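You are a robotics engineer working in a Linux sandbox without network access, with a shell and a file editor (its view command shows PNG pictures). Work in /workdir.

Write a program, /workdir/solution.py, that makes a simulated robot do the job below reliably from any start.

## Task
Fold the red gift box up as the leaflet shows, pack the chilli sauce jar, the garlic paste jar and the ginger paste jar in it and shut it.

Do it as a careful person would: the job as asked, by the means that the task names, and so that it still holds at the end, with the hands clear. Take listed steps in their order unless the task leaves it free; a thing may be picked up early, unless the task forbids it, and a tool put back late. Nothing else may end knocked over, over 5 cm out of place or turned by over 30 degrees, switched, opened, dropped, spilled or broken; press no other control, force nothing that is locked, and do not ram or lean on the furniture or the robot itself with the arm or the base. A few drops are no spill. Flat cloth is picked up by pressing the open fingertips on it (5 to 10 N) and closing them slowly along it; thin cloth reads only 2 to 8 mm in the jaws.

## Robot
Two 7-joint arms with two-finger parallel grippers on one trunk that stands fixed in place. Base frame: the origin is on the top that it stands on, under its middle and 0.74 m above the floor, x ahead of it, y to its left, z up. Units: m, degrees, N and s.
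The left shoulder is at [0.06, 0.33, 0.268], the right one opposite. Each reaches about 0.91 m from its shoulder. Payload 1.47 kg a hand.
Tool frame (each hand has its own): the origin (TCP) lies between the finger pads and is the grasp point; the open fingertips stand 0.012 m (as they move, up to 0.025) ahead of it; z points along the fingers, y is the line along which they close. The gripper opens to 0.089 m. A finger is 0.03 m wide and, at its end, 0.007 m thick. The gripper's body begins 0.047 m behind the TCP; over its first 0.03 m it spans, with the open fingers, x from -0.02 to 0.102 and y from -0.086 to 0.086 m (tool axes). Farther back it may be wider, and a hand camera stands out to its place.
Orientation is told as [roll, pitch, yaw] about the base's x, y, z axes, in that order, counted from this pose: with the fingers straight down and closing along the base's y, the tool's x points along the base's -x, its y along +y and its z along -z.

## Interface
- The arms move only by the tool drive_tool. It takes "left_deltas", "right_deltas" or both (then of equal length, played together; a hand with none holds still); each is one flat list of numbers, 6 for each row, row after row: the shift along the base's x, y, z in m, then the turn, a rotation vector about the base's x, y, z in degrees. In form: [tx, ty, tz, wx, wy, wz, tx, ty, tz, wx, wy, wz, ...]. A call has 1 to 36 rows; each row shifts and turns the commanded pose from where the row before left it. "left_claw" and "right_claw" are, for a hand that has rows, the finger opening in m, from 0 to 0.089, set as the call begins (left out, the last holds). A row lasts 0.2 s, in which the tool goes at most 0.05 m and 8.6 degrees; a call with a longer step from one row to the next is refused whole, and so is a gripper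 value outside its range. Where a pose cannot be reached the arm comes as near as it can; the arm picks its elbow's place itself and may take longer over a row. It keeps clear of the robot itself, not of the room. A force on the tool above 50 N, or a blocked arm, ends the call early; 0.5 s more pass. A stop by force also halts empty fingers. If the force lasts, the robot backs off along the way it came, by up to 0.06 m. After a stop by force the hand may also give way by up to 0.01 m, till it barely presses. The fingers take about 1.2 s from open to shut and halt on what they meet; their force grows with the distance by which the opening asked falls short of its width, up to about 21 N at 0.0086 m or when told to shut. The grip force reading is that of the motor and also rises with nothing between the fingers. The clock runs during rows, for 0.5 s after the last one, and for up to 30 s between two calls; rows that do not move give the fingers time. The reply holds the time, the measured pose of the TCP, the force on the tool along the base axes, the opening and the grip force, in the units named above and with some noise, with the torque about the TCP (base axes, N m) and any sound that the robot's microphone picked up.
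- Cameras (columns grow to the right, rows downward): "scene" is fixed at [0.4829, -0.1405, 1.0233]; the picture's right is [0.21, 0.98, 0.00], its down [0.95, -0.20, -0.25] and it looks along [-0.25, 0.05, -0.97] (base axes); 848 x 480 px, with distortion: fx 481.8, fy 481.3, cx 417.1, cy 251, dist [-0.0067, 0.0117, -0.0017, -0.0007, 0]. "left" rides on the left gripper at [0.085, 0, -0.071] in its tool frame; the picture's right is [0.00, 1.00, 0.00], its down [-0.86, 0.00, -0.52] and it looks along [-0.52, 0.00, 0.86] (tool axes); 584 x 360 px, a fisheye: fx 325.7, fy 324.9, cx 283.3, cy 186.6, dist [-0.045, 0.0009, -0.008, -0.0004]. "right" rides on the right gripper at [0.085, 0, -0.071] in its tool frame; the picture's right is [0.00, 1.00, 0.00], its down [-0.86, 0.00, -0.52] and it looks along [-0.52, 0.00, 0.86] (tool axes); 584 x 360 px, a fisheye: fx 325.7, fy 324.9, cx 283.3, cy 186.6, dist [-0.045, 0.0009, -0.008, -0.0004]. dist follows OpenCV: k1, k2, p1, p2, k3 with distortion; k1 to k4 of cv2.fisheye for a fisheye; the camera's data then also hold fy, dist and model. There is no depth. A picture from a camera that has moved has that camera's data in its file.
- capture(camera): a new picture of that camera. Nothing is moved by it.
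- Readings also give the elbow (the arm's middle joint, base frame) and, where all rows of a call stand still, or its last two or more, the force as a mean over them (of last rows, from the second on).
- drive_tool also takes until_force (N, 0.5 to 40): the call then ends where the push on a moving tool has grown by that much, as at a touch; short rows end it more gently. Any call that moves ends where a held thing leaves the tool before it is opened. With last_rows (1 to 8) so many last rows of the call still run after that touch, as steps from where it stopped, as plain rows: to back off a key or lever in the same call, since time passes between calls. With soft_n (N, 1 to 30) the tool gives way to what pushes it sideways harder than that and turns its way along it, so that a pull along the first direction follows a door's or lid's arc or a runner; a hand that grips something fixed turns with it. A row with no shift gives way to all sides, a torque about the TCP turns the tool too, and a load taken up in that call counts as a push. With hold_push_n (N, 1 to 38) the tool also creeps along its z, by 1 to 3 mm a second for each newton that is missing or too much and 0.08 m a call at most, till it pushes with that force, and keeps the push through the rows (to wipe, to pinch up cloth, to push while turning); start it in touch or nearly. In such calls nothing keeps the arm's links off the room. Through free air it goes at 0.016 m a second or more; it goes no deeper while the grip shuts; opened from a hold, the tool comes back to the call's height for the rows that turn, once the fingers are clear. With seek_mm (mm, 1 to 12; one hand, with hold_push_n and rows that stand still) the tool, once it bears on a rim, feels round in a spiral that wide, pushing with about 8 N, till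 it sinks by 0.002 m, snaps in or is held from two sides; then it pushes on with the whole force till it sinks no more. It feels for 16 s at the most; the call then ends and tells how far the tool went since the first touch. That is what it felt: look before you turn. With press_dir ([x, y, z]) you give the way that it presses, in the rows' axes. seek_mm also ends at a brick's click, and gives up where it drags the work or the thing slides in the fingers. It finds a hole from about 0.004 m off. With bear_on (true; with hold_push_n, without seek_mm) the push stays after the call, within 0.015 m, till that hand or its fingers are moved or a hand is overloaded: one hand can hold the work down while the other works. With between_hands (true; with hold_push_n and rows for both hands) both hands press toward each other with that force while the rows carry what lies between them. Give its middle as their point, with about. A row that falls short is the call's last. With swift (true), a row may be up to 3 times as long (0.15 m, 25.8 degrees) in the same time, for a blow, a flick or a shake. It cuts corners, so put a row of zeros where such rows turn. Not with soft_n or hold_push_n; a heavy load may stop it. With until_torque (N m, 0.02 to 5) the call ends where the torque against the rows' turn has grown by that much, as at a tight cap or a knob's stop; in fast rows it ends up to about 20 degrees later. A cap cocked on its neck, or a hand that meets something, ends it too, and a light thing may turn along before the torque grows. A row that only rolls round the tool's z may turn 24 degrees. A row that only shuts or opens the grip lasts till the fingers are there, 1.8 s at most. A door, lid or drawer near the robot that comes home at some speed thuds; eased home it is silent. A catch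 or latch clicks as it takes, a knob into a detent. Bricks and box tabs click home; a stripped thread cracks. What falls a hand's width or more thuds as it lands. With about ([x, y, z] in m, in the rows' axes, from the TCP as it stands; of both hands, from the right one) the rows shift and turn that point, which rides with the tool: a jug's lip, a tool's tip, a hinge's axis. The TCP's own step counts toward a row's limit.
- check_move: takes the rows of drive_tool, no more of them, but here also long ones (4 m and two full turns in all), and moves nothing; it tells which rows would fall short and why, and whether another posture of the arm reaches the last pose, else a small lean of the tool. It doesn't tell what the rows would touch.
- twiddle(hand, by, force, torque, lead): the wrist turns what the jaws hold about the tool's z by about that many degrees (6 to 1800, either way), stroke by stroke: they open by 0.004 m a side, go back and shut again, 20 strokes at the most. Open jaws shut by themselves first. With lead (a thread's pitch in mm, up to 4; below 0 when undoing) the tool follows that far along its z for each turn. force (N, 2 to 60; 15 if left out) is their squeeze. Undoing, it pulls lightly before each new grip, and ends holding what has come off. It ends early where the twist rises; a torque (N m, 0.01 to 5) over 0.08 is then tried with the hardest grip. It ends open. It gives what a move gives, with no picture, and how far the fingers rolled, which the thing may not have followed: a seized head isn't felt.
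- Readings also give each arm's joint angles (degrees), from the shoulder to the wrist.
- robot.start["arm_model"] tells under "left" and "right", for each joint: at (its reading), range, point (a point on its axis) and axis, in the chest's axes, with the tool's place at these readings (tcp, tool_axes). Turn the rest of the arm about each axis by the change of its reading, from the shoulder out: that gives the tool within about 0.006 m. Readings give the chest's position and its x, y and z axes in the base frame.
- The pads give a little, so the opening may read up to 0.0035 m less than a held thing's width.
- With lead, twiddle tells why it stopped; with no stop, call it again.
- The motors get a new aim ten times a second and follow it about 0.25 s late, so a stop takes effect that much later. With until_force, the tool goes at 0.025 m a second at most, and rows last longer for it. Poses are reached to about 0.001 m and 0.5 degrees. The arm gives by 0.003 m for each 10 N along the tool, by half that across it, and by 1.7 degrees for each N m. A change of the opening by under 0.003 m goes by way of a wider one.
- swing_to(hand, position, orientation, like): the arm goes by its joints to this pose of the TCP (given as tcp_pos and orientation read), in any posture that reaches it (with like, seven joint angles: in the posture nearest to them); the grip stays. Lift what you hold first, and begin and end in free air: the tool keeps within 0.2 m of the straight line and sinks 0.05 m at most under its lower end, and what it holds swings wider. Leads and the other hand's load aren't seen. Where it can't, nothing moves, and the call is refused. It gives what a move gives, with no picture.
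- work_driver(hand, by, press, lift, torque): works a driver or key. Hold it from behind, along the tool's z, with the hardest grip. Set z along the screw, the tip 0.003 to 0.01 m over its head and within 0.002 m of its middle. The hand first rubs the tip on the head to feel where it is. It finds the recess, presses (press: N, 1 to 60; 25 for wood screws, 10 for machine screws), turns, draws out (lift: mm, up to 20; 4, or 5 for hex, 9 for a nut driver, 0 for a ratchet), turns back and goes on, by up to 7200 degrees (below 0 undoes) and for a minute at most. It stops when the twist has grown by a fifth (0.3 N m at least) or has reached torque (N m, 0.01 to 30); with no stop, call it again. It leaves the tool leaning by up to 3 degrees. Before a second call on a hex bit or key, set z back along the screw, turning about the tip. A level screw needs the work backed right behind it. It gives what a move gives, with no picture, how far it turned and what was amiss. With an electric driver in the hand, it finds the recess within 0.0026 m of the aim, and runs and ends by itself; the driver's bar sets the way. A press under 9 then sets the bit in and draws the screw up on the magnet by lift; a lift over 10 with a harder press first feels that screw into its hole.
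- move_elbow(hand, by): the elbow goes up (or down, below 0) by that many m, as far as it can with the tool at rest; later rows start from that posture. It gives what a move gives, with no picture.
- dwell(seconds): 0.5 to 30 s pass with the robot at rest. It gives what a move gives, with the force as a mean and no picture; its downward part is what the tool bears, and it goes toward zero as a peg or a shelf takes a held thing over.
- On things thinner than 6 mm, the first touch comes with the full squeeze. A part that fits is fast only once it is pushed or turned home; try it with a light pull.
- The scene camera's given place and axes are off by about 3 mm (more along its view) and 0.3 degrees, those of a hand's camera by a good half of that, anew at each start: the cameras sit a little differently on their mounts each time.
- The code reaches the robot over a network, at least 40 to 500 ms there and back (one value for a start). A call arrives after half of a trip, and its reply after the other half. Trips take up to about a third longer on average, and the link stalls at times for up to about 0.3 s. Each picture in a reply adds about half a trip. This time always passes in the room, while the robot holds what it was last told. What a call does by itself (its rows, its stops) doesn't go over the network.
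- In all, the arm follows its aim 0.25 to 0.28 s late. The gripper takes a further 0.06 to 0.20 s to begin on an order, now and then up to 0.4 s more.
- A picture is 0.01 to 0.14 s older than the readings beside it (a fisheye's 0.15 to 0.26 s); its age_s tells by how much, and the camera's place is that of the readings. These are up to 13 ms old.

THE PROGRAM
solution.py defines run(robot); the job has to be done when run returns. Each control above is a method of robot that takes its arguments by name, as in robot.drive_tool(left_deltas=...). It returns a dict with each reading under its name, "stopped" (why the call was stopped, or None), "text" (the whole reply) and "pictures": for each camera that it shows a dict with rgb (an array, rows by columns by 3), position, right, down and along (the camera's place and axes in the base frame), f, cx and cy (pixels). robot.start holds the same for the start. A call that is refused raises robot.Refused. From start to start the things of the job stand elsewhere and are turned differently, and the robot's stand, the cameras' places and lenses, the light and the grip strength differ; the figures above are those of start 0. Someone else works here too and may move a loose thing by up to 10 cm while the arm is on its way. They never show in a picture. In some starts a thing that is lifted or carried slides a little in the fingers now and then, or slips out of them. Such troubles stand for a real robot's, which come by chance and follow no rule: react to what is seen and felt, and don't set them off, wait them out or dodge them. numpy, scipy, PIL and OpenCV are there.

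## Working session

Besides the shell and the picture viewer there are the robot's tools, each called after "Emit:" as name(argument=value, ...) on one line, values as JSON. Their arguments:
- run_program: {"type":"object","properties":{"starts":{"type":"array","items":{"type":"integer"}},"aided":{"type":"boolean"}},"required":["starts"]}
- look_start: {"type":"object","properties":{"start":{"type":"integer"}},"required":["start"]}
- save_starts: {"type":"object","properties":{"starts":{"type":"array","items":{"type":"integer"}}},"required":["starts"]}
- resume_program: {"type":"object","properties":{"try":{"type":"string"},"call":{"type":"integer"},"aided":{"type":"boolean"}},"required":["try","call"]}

Start 0 reads:
time_s: 0.0
left_tcp_pos: [0.4379, 0.15, 0.29]
left_orientation: [0.0, 0.0, 0.0]
left_wrist_force: [0.4, -0.5, -0.5]
left_ft_torque: [0.0, 0.0, 0.0]
left_width: 0.0888
left_grip_force: 0.0
left_joint angles: [40.0, -12.0, -13.3, 119.1, -2.9, 72.6, -152.1]
left_elbow: [0.0611, 0.345, 0.5683]
right_tcp_pos: [0.3804, -0.2635, 0.3125]
right_orientation: [0.0, -0.1, 0.0]
right_wrist_force: [0.1, -0.7, 0.4]
right_ft_torque: [-0.01, 0.01, -0.01]
right_width: 0.0887
right_grip_force: 0.2
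right_joint angles: [72.6, -45.2, -42.0, 128.9, -28.4, 88.1, -138.8]
right_elbow: [0.0384, -0.5145, 0.5005]
chest position: [-0.0, 0.0, 0.2679]
chest axes: [[1.0, -0.0002, 0.0], [0.0002, 1.0, 0.0], [0.0, 0.0, 1.0]]
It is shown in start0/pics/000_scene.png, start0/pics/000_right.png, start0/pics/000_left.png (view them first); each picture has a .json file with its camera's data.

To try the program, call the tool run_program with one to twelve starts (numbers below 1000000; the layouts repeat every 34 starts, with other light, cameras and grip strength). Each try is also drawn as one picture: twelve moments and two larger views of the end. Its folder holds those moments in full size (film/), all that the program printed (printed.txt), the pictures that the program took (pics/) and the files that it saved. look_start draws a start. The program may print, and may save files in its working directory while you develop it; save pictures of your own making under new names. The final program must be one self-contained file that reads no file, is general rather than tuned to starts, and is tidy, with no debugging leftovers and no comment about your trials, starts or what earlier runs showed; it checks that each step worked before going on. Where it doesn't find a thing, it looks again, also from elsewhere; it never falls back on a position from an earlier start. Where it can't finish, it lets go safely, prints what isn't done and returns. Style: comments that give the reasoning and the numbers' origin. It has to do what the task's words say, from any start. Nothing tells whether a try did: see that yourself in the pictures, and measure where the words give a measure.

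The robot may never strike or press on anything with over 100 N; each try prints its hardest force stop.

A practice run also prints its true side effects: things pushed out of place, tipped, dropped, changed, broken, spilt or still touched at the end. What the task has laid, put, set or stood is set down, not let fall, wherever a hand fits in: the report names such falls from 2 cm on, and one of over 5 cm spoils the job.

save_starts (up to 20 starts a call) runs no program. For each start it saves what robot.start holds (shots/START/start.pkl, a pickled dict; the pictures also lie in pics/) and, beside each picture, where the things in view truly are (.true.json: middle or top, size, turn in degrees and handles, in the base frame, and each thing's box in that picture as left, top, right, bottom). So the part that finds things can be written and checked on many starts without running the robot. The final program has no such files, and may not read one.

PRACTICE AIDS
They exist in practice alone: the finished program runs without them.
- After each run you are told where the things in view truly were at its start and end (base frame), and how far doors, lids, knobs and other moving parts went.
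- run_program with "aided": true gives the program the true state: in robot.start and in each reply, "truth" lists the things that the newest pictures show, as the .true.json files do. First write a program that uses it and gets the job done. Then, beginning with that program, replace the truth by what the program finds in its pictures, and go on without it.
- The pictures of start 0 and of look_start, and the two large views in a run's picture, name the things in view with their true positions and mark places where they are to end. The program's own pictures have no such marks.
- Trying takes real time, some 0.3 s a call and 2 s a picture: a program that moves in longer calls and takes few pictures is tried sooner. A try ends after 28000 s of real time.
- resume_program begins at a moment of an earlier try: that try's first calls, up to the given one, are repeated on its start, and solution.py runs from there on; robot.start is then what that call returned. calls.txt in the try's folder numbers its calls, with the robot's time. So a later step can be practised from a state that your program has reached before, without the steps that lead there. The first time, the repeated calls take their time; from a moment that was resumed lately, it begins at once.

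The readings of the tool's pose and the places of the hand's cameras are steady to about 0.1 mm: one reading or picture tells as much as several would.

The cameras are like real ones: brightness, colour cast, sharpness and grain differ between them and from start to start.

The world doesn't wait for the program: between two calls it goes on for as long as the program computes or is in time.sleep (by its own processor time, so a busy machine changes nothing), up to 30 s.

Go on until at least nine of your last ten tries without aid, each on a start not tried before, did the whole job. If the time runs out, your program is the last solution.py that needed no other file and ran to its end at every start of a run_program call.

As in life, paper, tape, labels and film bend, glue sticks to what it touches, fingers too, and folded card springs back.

```bash
cd /workdir; ls -laR . | head -50; cat start0/pics/*.json; nproc; free -g; python3 -c "import cv2, numpy, scipy; print(cv2.__version__, numpy.__version__, scipy.__version__)"
```

```text
.:
total 16
drwxr-xr-x  4 agent agent 4096 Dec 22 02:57 .
drwxr-xr-x 22 root  root  4096 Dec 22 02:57 ..
drwxr-xr-x  2 agent agent 4096 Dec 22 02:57 pics
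drwxr-xr-x  3 agent agent 4096 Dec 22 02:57 start0

./pics:
total 8
drwxr-xr-x 2 agent agent 4096 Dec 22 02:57 .
drwxr-xr-x 4 agent agent 4096 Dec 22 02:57 ..

./start0:
total 12
drwxr-xr-x 3 agent agent 4096 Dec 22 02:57 .
drwxr-xr-x 4 agent agent 4096 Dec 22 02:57 ..
drwxr-xr-x 2 agent agent 4096 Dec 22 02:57 pics

./start0/pics:
total 1076
drwxr-xr-x 2 agent agent   4096 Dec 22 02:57 .
drwxr-xr-x 3 agent agent   4096 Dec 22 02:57 ..
-rw-r--r-- 1 agent agent    272 Jan  1  1970 000_left.json
-rw-r--r-- 1 agent agent 256575 Jan  1  1970 000_left.png
-rw-r--r-- 1 agent agent    273 Jan  1  1970 000_right.json
-rw-r--r-- 1 agent agent 277422 Jan  1  1970 000_right.png
-rw-r--r-- 1 agent agent    277 Jan  1  1970 000_scene.json
-rw-r--r-- 1 agent agent 543744 Jan  1  1970 000_scene.png
{"position": [0.3525, 0.1493, 0.3601], "right": [0.0013, 1.0, 0.0002], "down": [0.8562, -0.0011, 0.5166], "along": [0.5166, -0.0005, -0.8562], "f": 325.7, "cx": 283.3, "cy": 186.6, "fy": 324.9, "dist": [-0.045, 0.0009, -0.008, -0.0004], "model": "fisheye", "age_s": 0.187}{"position": [0.2949, -0.263, 0.3823], "right": [0.0013, 1.0, -0.0006], "down": [0.8555, -0.0008, 0.5179], "along": [0.5179, -0.0012, -0.8555], "f": 325.7, "cx": 283.3, "cy": 186.6, "fy": 324.9, "dist": [-0.045, 0.0009, -0.008, -0.0004], "model": "fisheye", "age_s": 0.182}{"position": [0.4829, -0.1405, 1.0233], "right": [0.211, 0.9775, 0.0], "down": [0.9457, -0.2041, -0.2531], "along": [-0.2474, 0.0534, -0.9675], "f": 481.8, "cx": 417.1, "cy": 251.0, "fy": 481.3, "dist": [-0.0067, 0.0117, -0.0017, -0.0007, 0], "model": "radial", "age_s": 0.099}2
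               total        used        free      shared  buff/cache   available
Mem:               3           0           3           0           0           3
Swap:              0           0           0
4.12.0 2.3.5 1.16.1
```

View /workdir/start0/pics/000_scene.png

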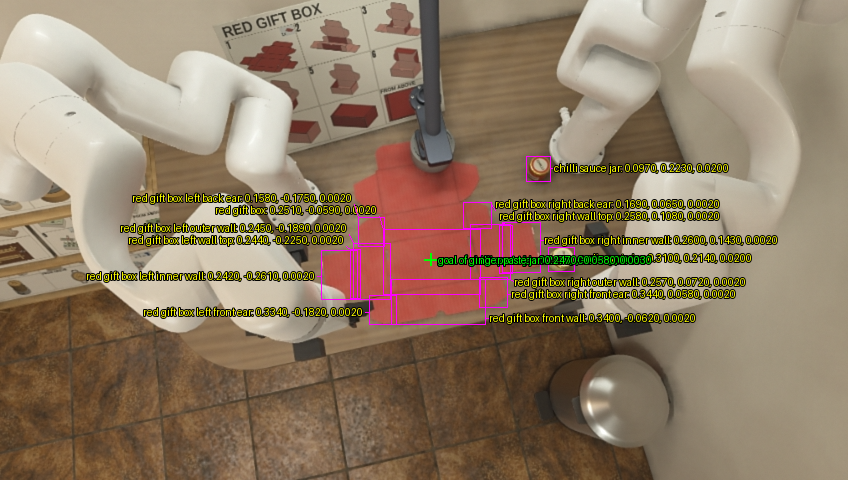

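View /workdir/start0/pics/000_left.png

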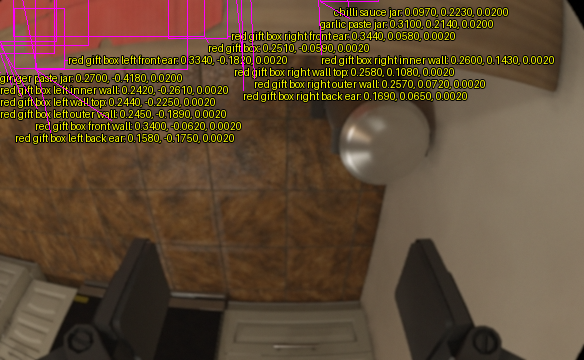

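View /workdir/start0/pics/000_right.png

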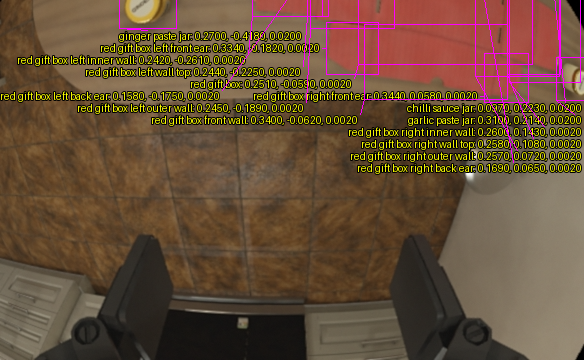

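Emit:
save_starts(starts=[0,1,2,3,4,5,6,7,8,9,10,11,12,13,14,15,16,17,18,19])

```text
shots/0: start.pkl, pics/000_scene.true.json, pics/000_right.true.json, pics/000_left.true.json
shots/1: start.pkl, pics/000_scene.true.json, pics/000_right.true.json, pics/000_left.true.json
shots/2: start.pkl, pics/000_scene.true.json, pics/000_right.true.json, pics/000_left.true.json
shots/3: start.pkl, pics/000_scene.true.json, pics/000_right.true.json, pics/000_left.true.json
shots/4: start.pkl, pics/000_scene.true.json, pics/000_right.true.json, pics/000_left.true.json
shots/5: start.pkl, pics/000_scene.true.json, pics/000_right.true.json, pics/000_left.true.json
shots/6: start.pkl, pics/000_scene.true.json, pics/000_right.true.json, pics/000_left.true.json
shots/7: start.pkl, pics/000_scene.true.json, pics/000_right.true.json, pics/000_left.true.json
shots/8: start.pkl, pics/000_scene.true.json, pics/000_right.true.json, pics/000_left.true.json
shots/9: start.pkl, pics/000_scene.true.json, pics/000_right.true.json, pics/000_left.true.json
shots/10: start.pkl, pics/000_scene.true.json, pics/000_right.true.json, pics/000_left.true.json
shots/11: start.pkl, pics/000_scene.true.json, pics/000_right.true.json, pics/000_left.true.json
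shots/12: start.pkl, pics/000_scene.true.json, pics/000_right.true.json, pics/000_left.true.json
shots/13: start.pkl, pics/000_scene.true.json, pics/000_right.true.json, pics/000_left.true.json
shots/14: start.pkl, pics/000_scene.true.json, pics/000_right.true.json, pics/000_left.true.json
shots/15: start.pkl, pics/000_scene.true.json, pics/000_right.true.json, pics/000_left.true.json
shots/16: start.pkl, pics/000_scene.true.json, pics/000_right.true.json, pics/000_left.true.json
shots/17: start.pkl, pics/000_scene.true.json, pics/000_right.true.json, pics/000_left.true.json
shots/18: start.pkl, pics/000_scene.true.json, pics/000_right.true.json, pics/000_left.true.json
shots/19: start.pkl, pics/000_scene.true.json, pics/000_right.true.json, pics/000_left.true.json
```

```bash
cd /workdir; ls -R shots/0; cat shots/0/pics/000_scene.true.json; python3 -c "
import pickle
d=pickle.load(open('shots/0/start.pkl','rb'))
for k,v in d.items():
    if k=='pictures':
        for c,p in v.items(): print(c,{a:(b if a!='rgb' else b.shape) for a,b in p.items()})
    else: print(k,':',v)
"
```

```text
shots/0:
pics
start.pkl

shots/0/pics:
000_left.json
000_left.png
000_left.true.json
000_right.json
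000_right.png
000_right.true.json
000_scene.json
000_scene.png
000_scene.true.json
{"time_s": 0.0, "things": [{"name": "red gift box", "centre": [0.251, -0.059, 0.002], "size": [0.196, 0.113, 0.003], "yaw": 88.0, "tilt": 0, "foot_top_z": [0.0, 0.003], "box": [383, 229, 480, 294]}, {"name": "chilli sauce jar", "centre": [0.097, 0.223, 0.02], "size": [0.046, 0.046, 0.04], "yaw": 16.0, "tilt": 0, "foot_top_z": [0.0, 0.04], "box": [526, 156, 550, 181]}, {"name": "red gift box inside", "top": [0.247, -0.058, 0.003], "size": [0.152, 0.086], "yaw": 88.0}, {"name": "garlic paste jar", "centre": [0.31, 0.214, 0.02], "size": [0.046, 0.046, 0.04], "yaw": 159.0, "tilt": 0, "foot_top_z": [0.0, 0.04], "box": [548, 247, 574, 271]}, {"name": "ginger paste jar", "centre": [0.27, -0.418, 0.02], "size": [0.046, 0.046, 0.04], "yaw": 119.0, "tilt": 0, "foot_top_z": [0.0, 0.04]}, {"name": "red gift box right front ear", "centre": [0.344, 0.058, 0.002], "handles": [[0.341, 0.077, 0.002]], "moves": "turns", "axis": [1.0, -0.04, 0.0], "pivot": [0.345, 0.032, 0.002], "now": -0.0, "shut_open": [90.0, 0.0], "box": [479, 277, 507, 307]}, {"name": "red gift box left front ear", "centre": [0.334, -0.182, 0.002], "handles": [[0.329, -0.201, 0.002]], "moves": "turns", "axis": [-1.0, 0.04, 0.0], "pivot": [0.337, -0.157, 0.002], "now": -0.0, "shut_open": [90.0, 0.0], "box": [369, 295, 396, 324]}, {"name": "red gift box right inner wall", "centre": [0.26, 0.143, 0.002], "handles": [[0.261, 0.168, 0.002]], "moves": "turns", "axis": [1.0, -0.04, 0.0], "pivot": [0.258, 0.111, 0.002], "now": 0.0, "shut_open": [90.0, 0.0], "box": [502, 222, 540, 272]}, {"name": "red gift box left inner wall", "centre": [0.242, -0.261, 0.002], "handles": [[0.241, -0.285, 0.002]], "moves": "turns", "axis": [-1.0, 0.04, 0.0], "pivot":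 [0.244, -0.229, 0.002], "now": 0.0, "shut_open": [90.0, 0.0], "box": [321, 250, 357, 299]}, {"name": "red gift box left wall top", "centre": [0.244, -0.225, 0.002], "moves": "turns", "axis": [-1.0, 0.04, 0.0], "pivot": [0.244, -0.222, 0.002], "now": 0.0, "shut_open": [90.0, 0.0], "box": [350, 249, 360, 298]}, {"name": "red gift box right wall top", "centre": [0.258, 0.108, 0.002], "moves": "turns", "axis": [1.0, -0.04, 0.0], "pivot": [0.258, 0.105, 0.002], "now": 0.0, "shut_open": [90.0, 0.0], "box": [499, 225, 512, 273]}, {"name": "red gift box left outer wall", "centre": [0.245, -0.189, 0.002], "moves": "turns", "axis": [-1.0, 0.04, 0.0], "pivot": [0.247, -0.157, 0.002], "now": -0.0, "shut_open": [90.0, 0.0], "box": [353, 243, 390, 299]}, {"name": "red gift box right outer wall", "centre": [0.257, 0.072, 0.002], "moves": "turns", "axis": [1.0, -0.04, 0.0], "pivot": [0.255, 0.04, 0.002], "now": -0.0, "shut_open": [90.0, 0.0], "box": [470, 224, 510, 279]}, {"name": "red gift box front wall", "centre": [0.34, -0.062, 0.002], "moves": "turns", "axis": [-0.04, -1.0, 0.0], "pivot": [0.308, -0.061, 0.002], "now": 0.0, "shut_open": [90.0, 0.0], "box": [391, 279, 485, 324]}, {"name": "red gift box left back ear", "centre": [0.158, -0.175, 0.002], "handles": [[0.161, -0.194, 0.002]], "moves": "turns", "axis": [-1.0, 0.04, 0.0], "pivot": [0.157, -0.15, 0.002], "now": 0.0, "shut_open": [90.0, 0.0], "box": [358, 217, 384, 246]}, {"name": "red gift box right back ear", "centre": [0.169, 0.065, 0.002], "handles": [[0.173, 0.084, 0.002]], "moves": "turns", "axis": [1.0, -0.04, 0.0], "pivot": [0.166, 0.04, 0.002], "now": 0.0, "shut_open": [90.0, 0.0], "box": [463, 202, 491, 228]}]}stopped : None
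text : time_s: 0.0
left_tcp_pos: [0.4379, 0.15, 0.29]
left_orientation: [0.0, 0.0, 0.0]
left_wrist_force: [0.4, -0.5, -0.5]
left_ft_torque: [0.0, 0.0, 0.0]
left_width: 0.0888
left_grip_force: 0.0
left_joint angles: [40.0, -12.0, -13.3, 119.1, -2.9, 72.6, -152.1]
left_elbow: [0.0611, 0.345, 0.5683]
right_tcp_pos: [0.3804, -0.2635, 0.3125]
right_orientation: [0.0, -0.1, 0.0]
right_wrist_force: [0.1, -0.7, 0.4]
right_ft_torque: [-0.01, 0.01, -0.01]
right_width: 0.0887
right_grip_force: 0.2
right_joint angles: [72.6, -45.2, -42.0, 128.9, -28.4, 88.1, -138.8]
right_elbow: [0.0384, -0.5145, 0.5005]
chest position: [-0.0, 0.0, 0.2679]
chest axes: [[1.0, -0.0002, 0.0], [0.0002, 1.0, 0.0], [0.0, 0.0, 1.0]]
time_s : 0.0
left_tcp_pos : [0.4379, 0.15, 0.29]
left_orientation : [0.0, 0.0, 0.0]
left_wrist_force : [0.4, -0.5, -0.5]
left_ft_torque : [0.0, 0.0, 0.0]
left_width : 0.0888
left_grip_force : 0.0
left_joint angles : [40.0, -12.0, -13.3, 119.1, -2.9, 72.6, -152.1]
left_elbow : [0.0611, 0.345, 0.5683]
right_tcp_pos : [0.3804, -0.2635, 0.3125]
right_orientation : [0.0, -0.1, 0.0]
right_wrist_force : [0.1, -0.7, 0.4]
right_ft_torque : [-0.01, 0.01, -0.01]
right_width : 0.0887
right_grip_force : 0.2
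right_joint angles : [72.6, -45.2, -42.0, 128.9, -28.4, 88.1, -138.8]
right_elbow : [0.0384, -0.5145, 0.5005]
chest position : [-0.0, 0.0, 0.2679]
chest axes : [[1.0, -0.0002, 0.0], [0.0002, 1.0, 0.0], [0.0, 0.0, 1.0]]
scene {'position': array([ 0.4829, -0.1405,  1.0233]), 'right': array([0.211 , 0.9775, 0.    ]), 'down': array([ 0.9457, -0.2041, -0.2531]), 'along': array([-0.2474,  0.0534, -0.9675]), 'f': 481.8, 'cx': 417.1, 'cy': 251.0, 'fy': 481.3, 'dist': array([-0.0067,  0.0117, -0.0017, -0.0007,  0.    ]), 'model': 'radial', 'age_s': 0.099, 'rgb': (480, 848, 3)}
right {'position': array([ 0.2949, -0.263 ,  0.3823]), 'right': array([ 1.3e-03,  1.0e+00, -6.0e-04]), 'down': array([ 8.555e-01, -8.000e-04,  5.179e-01]), 'along': array([ 0.5179, -0.0012, -0.8555]), 'f': 325.7, 'cx': 283.3, 'cy': 186.6, 'fy': 324.9, 'dist': array([-0.045 ,  0.0009, -0.008 , -0.0004]), 'model': 'fisheye', 'age_s': 0.182, 'rgb': (360, 584, 3)}
left {'position': array([0.3525, 0.1493, 0.3601]), 'right': array([1.3e-03, 1.0e+00, 2.0e-04]), 'down': array([ 0.8562, -0.0011,  0.5166]), 'along': array([ 5.166e-01, -5.000e-04, -8.562e-01]), 'f': 325.7, 'cx': 283.3, 'cy': 186.6, 'fy': 324.9, 'dist': array([-0.045 ,  0.0009, -0.008 , -0.0004]), 'model': 'fisheye', 'age_s': 0.187, 'rgb': (360, 584, 3)}
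arm_model : {'left': {'at': [40.04, -11.97, -13.26, 119.05, -2.86, 72.63, -152.1], 'range': [[-175.0, 175.0], [-116.0, 118.0], [-175.0, 175.0], [-3.0, 181.0], [-175.0, 175.0], [-95.0, 178.0], [-175.0, 175.0]], 'point': [[0.06, 0.33, 0.0], [0.06, 0.33, 0.0], [0.0135, 0.3691, 0.2867], [0.0595, 0.3462, 0.2973], [0.3706, 0.1858, 0.2689], [0.3706, 0.1858, 0.2689], [0.4378, 0.1502, 0.1719]], 'axis': [[0.0, 0.0, -1.0], [0.6433, 0.7656, 0.0], [0.1588, -0.1334, -0.9783], [0.4543, 0.8896, -0.0476], [-0.8434, 0.4467, 0.2986], [0.468, 0.8837, 0.0], [0.0, 0.0, 1.0]], 'slides': [False, False, False, False, False, False, False], 'tcp': [0.4377, 0.1502, 0.0221], 'tool_axes': [[-1.0, 0.0002, 0.0], [0.0002, 1.0, 0.0], [0.0, 0.0, -1.0]]}, 'right': {'at': [72.58, -45.18, -41.98, 128.9, -28.41, 88.12, -138.78], 'range': [[-175.0, 175.0], [-116.0, 118.0], [-175.0, 175.0], [-3.0, 181.0], [-175.0, 175.0], [-95.0, 178.0], [-175.0, 175.0]], 'point': [[0.06, -0.33, 0.0], [0.06, -0.33, 0.0], [-0.0022, -0.5283, 0.2066], [0.0395, -0.5126, 0.2343], [0.323, -0.3133, 0.2913], [0.323, -0.3133, 0.2913], [0.3803, -0.2633, 0.1944]], 'axis': [[0.0, 0.0, 1.0], [-0.9541, 0.2993, 0.0], [-0.2123, -0.6768, 0.7049], [-0.5681, 0.6724, 0.4745], [0.7521, 0.6583, -0.0324], [-0.6587, 0.7524, -0.0012], [0.0011, -0.0007, -1.0]], 'slides': [False, False, False, False, False, False, False], 'tcp': [0.3805, -0.2634, 0.0446], 'tool_axes': [[-1.0, 0.0004, -0.0011], [0.0004, 1.0, -0.0007], [0.0011, -0.0007, -1.0]]}}
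```

Emit:
save_starts(starts=[20,21,22,23,24,25,26,27,28,29,30,31,32,33])

```text
shots/20: start.pkl, pics/000_scene.true.json, pics/000_right.true.json, pics/000_left.true.json
shots/21: start.pkl, pics/000_scene.true.json, pics/000_right.true.json, pics/000_left.true.json
shots/22: start.pkl, pics/000_scene.true.json, pics/000_right.true.json, pics/000_left.true.json
shots/23: start.pkl, pics/000_scene.true.json, pics/000_right.true.json, pics/000_left.true.json
shots/24: start.pkl, pics/000_scene.true.json, pics/000_right.true.json, pics/000_left.true.json
shots/25: start.pkl, pics/000_scene.true.json, pics/000_right.true.json, pics/000_left.true.json
shots/26: start.pkl, pics/000_scene.true.json, pics/000_right.true.json, pics/000_left.true.json
shots/27: start.pkl, pics/000_scene.true.json, pics/000_right.true.json, pics/000_left.true.json
shots/28: start.pkl, pics/000_scene.true.json, pics/000_right.true.json, pics/000_left.true.json
shots/29: start.pkl, pics/000_scene.true.json, pics/000_right.true.json, pics/000_left.true.json
shots/30: start.pkl, pics/000_scene.true.json, pics/000_right.true.json, pics/000_left.true.json
shots/31: start.pkl, pics/000_scene.true.json, pics/000_right.true.json, pics/000_left.true.json
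shots/32: start.pkl, pics/000_scene.true.json, pics/000_right.true.json, pics/000_left.true.json
shots/33: start.pkl, pics/000_scene.true.json, pics/000_right.true.json, pics/000_left.true.json
```

```bash
cd /workdir; mkdir -p w; python3 -c "
import pickle,cv2,numpy as np,json
for g in range(0,34,6):
    ims=[]
    for s in range(g,g+6):
        if s>33: ims.append(np.zeros((480,848,3),np.uint8)); continue
        d=pickle.load(open(f'shots/{s}/start.pkl','rb'))
        im=d['pictures']['scene']['rgb'][:,:,::-1].copy()
        im=cv2.resize(im,(848,480))
        cv2.putText(im,str(s),(10,30),0,1,(0,255,0),2)
        ims.append(im)
    cv2.imwrite(f'w/sheet{g}.png',np.vstack([np.hstack(ims[i:i+2]) for i in (0,2,4)]))
for s in range(34):
    t=json.load(open(f'shots/{s}/pics/000_scene.true.json'))['things']
    d=pickle.load(open(f'shots/{s}/start.pkl','rb'))
    o=[]
    for x in t:
        if x['name']=='red gift box' : o.append(('box',x['centre'][:2],x['size'],x['yaw']))
        elif 'gift box' not in x['name']: o.append((x['name'][:6],x.get('centre')[:2],x.get('size')[1:]))
    print(s,o, d['pictures']['scene']['position'])
"
```

```text
0 [('box', [0.251, -0.059], [0.196, 0.113, 0.003], 88.0), ('chilli', [0.097, 0.223], [0.046, 0.04]), ('garlic', [0.31, 0.214], [0.046, 0.04]), ('ginger', [0.27, -0.418], [0.046, 0.04])] [ 0.4829 -0.1405  1.0233]
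1 [('box', [0.081, -0.163], [0.196, 0.113, 0.003], -83.0), ('chilli', [0.363, -0.459], [0.046, 0.04]), ('garlic', [0.022, -0.48], [0.046, 0.04]), ('ginger', [0.184, 0.2], [0.046, 0.04])] [-0.2678  0.3497  0.8046]
2 [('box', [0.247, -0.183], [0.196, 0.113, 0.003], 73.0), ('chilli', [0.064, 0.182], [0.046, 0.04]), ('garlic', [0.176, 0.149], [0.046, 0.04]), ('ginger', [0.194, -0.553], [0.046, 0.04])] [0.2917 0.0279 1.0447]
3 [('box', [0.228, -0.085], [0.196, 0.113, 0.003], 73.0), ('chilli', [0.277, 0.185], [0.046, 0.04]), ('garlic', [0.101, 0.232], [0.046, 0.04]), ('ginger', [0.226, -0.417], [0.046, 0.04])] [0.4308 0.1153 1.0143]
4 [('box', [0.264, -0.021], [0.196, 0.113, 0.003], 99.0), ('chilli', [0.22, 0.286], [0.046, 0.04]), ('garlic', [0.348, 0.202], [0.046, 0.04]), ('ginger', [0.108, -0.225], [0.046, 0.04])] [ 0.6628 -0.5162  0.67  ]
5 [('box', [0.212, 0.105], [0.196, 0.113, 0.003], 91.0), ('chilli', [0.28, 0.383], [0.046, 0.04]), ('garlic', [0.35, 0.283], [0.046, 0.04]), ('ginger', [0.252, -0.32], [0.046, 0.04])] [ 0.6911 -0.4835  0.766 ]
6 [('box', [0.284, -0.133], [0.196, 0.113, 0.003], 108.0), ('chilli', [0.285, 0.204], [0.046, 0.04]), ('garlic', [0.127, 0.213], [0.046, 0.04]), ('ginger', [0.308, -0.416], [0.046, 0.04])] [-0.1014 -0.0032  0.7843]
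7 [('box', [0.271, 0.104], [0.196, 0.113, 0.003], 108.0), ('chilli', [0.332, 0.442], [0.046, 0.04]), ('garlic', [0.227, 0.437], [0.046, 0.04]), ('ginger', [0.085, -0.189], [0.046, 0.04])] [ 0.6352 -0.493   0.7139]
8 [('box', [0.21, 0.102], [0.196, 0.113, 0.003], 105.0), ('chilli', [0.237, 0.387], [0.046, 0.04]), ('garlic', [0.357, 0.287], [0.046, 0.04]), ('ginger', [0.132, -0.2], [0.046, 0.04])] [ 0.507  -0.5676  0.5999]
9 [('box', [0.174, -0.034], [0.196, 0.113, 0.003], 51.0), ('chilli', [0.291, 0.341], [0.046, 0.04]), ('garlic', [0.342, 0.253], [0.046, 0.04]), ('ginger', [0.274, -0.328], [0.046, 0.04])] [ 0.4354 -0.0429  1.0968]
10 [('box', [0.259, -0.089], [0.196, 0.113, 0.003], 118.0), ('chilli', [0.34, 0.157], [0.046, 0.04]), ('garlic', [0.158, 0.197], [0.046, 0.04]), ('ginger', [0.171, -0.427], [0.046, 0.04])] [ 0.3543 -0.2236  1.0608]
11 [('box', [0.241, -0.053], [0.196, 0.113, 0.003], 81.0), ('chilli', [0.181, 0.286], [0.046, 0.04]), ('garlic', [0.329, 0.294], [0.046, 0.04]), ('ginger', [0.164, -0.561], [0.046, 0.04])] [ 0.7853 -0.7781  0.5606]
12 [('box', [0.219, -0.043], [0.196, 0.113, 0.003], 60.0), ('chilli', [0.256, 0.339], [0.046, 0.04]), ('garlic', [0.296, 0.213], [0.046, 0.04]), ('ginger', [0.28, -0.372], [0.046, 0.04])] [0.5642 0.3274 1.3802]
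13 [('box', [0.186, -0.088], [0.196, 0.113, 0.003], 99.0), ('chilli', [0.287, 0.149], [0.046, 0.04]), ('garlic', [0.062, 0.118], [0.046, 0.04]), ('ginger', [0.198, -0.611], [0.046, 0.04])] [0.819  0.3984 0.544 ]
14 [('box', [0.233, 0.119], [0.196, 0.113, 0.003], 97.0), ('chilli', [0.304, 0.372], [0.046, 0.04]), ('garlic', [-0.013, 0.45], [0.046, 0.04]), ('ginger', [0.009, -0.091], [0.046, 0.04])] [0.4485 0.2808 1.0603]
15 [('box', [0.185, 0.155], [0.196, 0.113, 0.003], 113.0), ('chilli', [0.303, 0.363], [0.046, 0.04]), ('garlic', [0.16, 0.538], [0.046, 0.04]), ('ginger', [0.104, -0.154], [0.046, 0.04])] [ 0.5499 -0.3866  0.714 ]
16 [('box', [0.242, -0.114], [0.196, 0.113, 0.003], 70.0), ('chilli', [0.352, 0.127], [0.046, 0.04]), ('garlic', [0.287, 0.235], [0.046, 0.04]), ('ginger', [0.349, -0.325], [0.046, 0.04])] [-0.0984 -0.0013  0.7868]
17 [('box', [0.271, -0.06], [0.196, 0.113, 0.003], 130.0), ('chilli', [0.13, 0.166], [0.046, 0.04]), ('garlic', [0.36, 0.249], [0.046, 0.04]), ('ginger', [0.193, -0.465], [0.046, 0.04])] [0.3111 0.1217 1.0209]
18 [('box', [0.242, 0.118], [0.196, 0.113, 0.003], 95.0), ('chilli', [0.293, 0.371], [0.046, 0.04]), ('garlic', [0.092, 0.541], [0.046, 0.04]), ('ginger', [0.239, -0.172], [0.046, 0.04])] [ 1.0949 -0.8646  1.0901]
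19 [('box', [0.191, 0.081], [0.196, 0.113, 0.003], 96.0), ('chilli', [-0.005, 0.228], [0.046, 0.04]), ('garlic', [0.187, 0.428], [0.046, 0.04]), ('ginger', [0.064, -0.205], [0.046, 0.04])] [ 0.5657 -0.4765  0.7025]
20 [('box', [0.163, -0.021], [0.196, 0.113, 0.003], 115.0), ('chilli', [0.228, 0.235], [0.046, 0.04]), ('garlic', [0.036, 0.223], [0.046, 0.04]), ('ginger', [0.226, -0.364], [0.046, 0.04])] [0.4369 0.0181 1.0458]
21 [('box', [0.246, 0.187], [0.196, 0.113, 0.003], 110.0), ('chilli', [0.264, 0.411], [0.046, 0.04]), ('garlic', [0.158, 0.532], [0.046, 0.04]), ('ginger', [0.199, -0.318], [0.046, 0.04])] [ 0.5593 -0.6182  0.7179]
22 [('box', [0.283, 0.022], [0.196, 0.113, 0.003], 78.0), ('chilli', [0.225, 0.3], [0.046, 0.04]), ('garlic', [0.029, 0.215], [0.046, 0.04]), ('ginger', [0.251, -0.313], [0.046, 0.04])] [0.3517 0.0982 1.0363]
23 [('box', [0.165, -0.139], [0.196, 0.113, 0.003], 57.0), ('chilli', [0.196, 0.246], [0.046, 0.04]), ('garlic', [0.261, 0.125], [0.046, 0.04]), ('ginger', [0.249, -0.393], [0.046, 0.04])] [ 0.4678 -0.0764  1.0597]
24 [('box', [0.239, -0.197], [0.196, 0.113, 0.003], 125.0), ('chilli', [0.2, 0.135], [0.046, 0.04]), ('garlic', [0.072, 0.169], [0.046, 0.04]), ('ginger', [0.273, -0.514], [0.046, 0.04])] [-0.1008 -0.0178  0.787 ]
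25 [('box', [0.26, -0.034], [0.196, 0.113, 0.003], 93.0), ('chilli', [0.269, 0.34], [0.046, 0.04]), ('garlic', [0.019, 0.179], [0.046, 0.04]), ('ginger', [0.051, -0.228], [0.046, 0.04])] [0.5624 0.357  1.3298]
26 [('box', [0.184, 0.09], [0.196, 0.113, 0.003], 82.0), ('chilli', [0.289, 0.363], [0.046, 0.04]), ('garlic', [0.136, 0.468], [0.046, 0.04]), ('ginger', [0.209, -0.179], [0.046, 0.04])] [ 0.6325 -0.4878  0.671 ]
27 [('box', [0.227, -0.056], [0.196, 0.113, 0.003], 119.0), ('chilli', [0.258, 0.222], [0.046, 0.04]), ('garlic', [0.22, 0.32], [0.046, 0.04]), ('ginger', [0.234, -0.36], [0.046, 0.04])] [0.4903 0.3156 1.3465]
28 [('box', [0.257, -0.137], [0.196, 0.113, 0.003], 82.0), ('chilli', [0.252, 0.204], [0.046, 0.04]), ('garlic', [0.077, 0.22], [0.046, 0.04]), ('ginger', [-0.004, -0.499], [0.046, 0.04])] [-0.1127 -0.0229  0.7797]
29 [('box', [0.272, -0.147], [0.196, 0.113, 0.003], 118.0), ('chilli', [0.234, 0.186], [0.046, 0.04]), ('garlic', [0.179, 0.261], [0.046, 0.04]), ('ginger', [0.274, -0.46], [0.046, 0.04])] [0.4085 0.2374 1.0304]
30 [('box', [0.228, -0.103], [0.196, 0.113, 0.003], 102.0), ('chilli', [0.291, 0.145], [0.046, 0.04]), ('garlic', [0.095, 0.178], [0.046, 0.04]), ('ginger', [0.272, -0.419], [0.046, 0.04])] [0.3162 0.0569 1.0589]
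31 [('box', [0.216, 0.115], [0.196, 0.113, 0.003], 84.0), ('chilli', [0.356, 0.301], [0.046, 0.04]), ('garlic', [0.269, 0.414], [0.046, 0.04]), ('ginger', [0.331, -0.362], [0.046, 0.04])] [ 0.9274 -0.8979  0.8033]
32 [('box', [0.186, -0.085], [0.196, 0.113, 0.003], 75.0), ('chilli', [0.295, 0.238], [0.046, 0.04]), ('garlic', [0.195, 0.277], [0.046, 0.04]), ('ginger', [0.188, -0.426], [0.046, 0.04])] [ 0.7981 -0.8382  0.9831]
33 [('box', [0.259, 0.008], [0.196, 0.113, 0.003], 102.0), ('chilli', [0.113, 0.177], [0.046, 0.04]), ('garlic', [0.34, 0.27], [0.046, 0.04]), ('ginger', [0.3, -0.341], [0.046, 0.04])] [ 1.337  -1.3619  1.4718]
```

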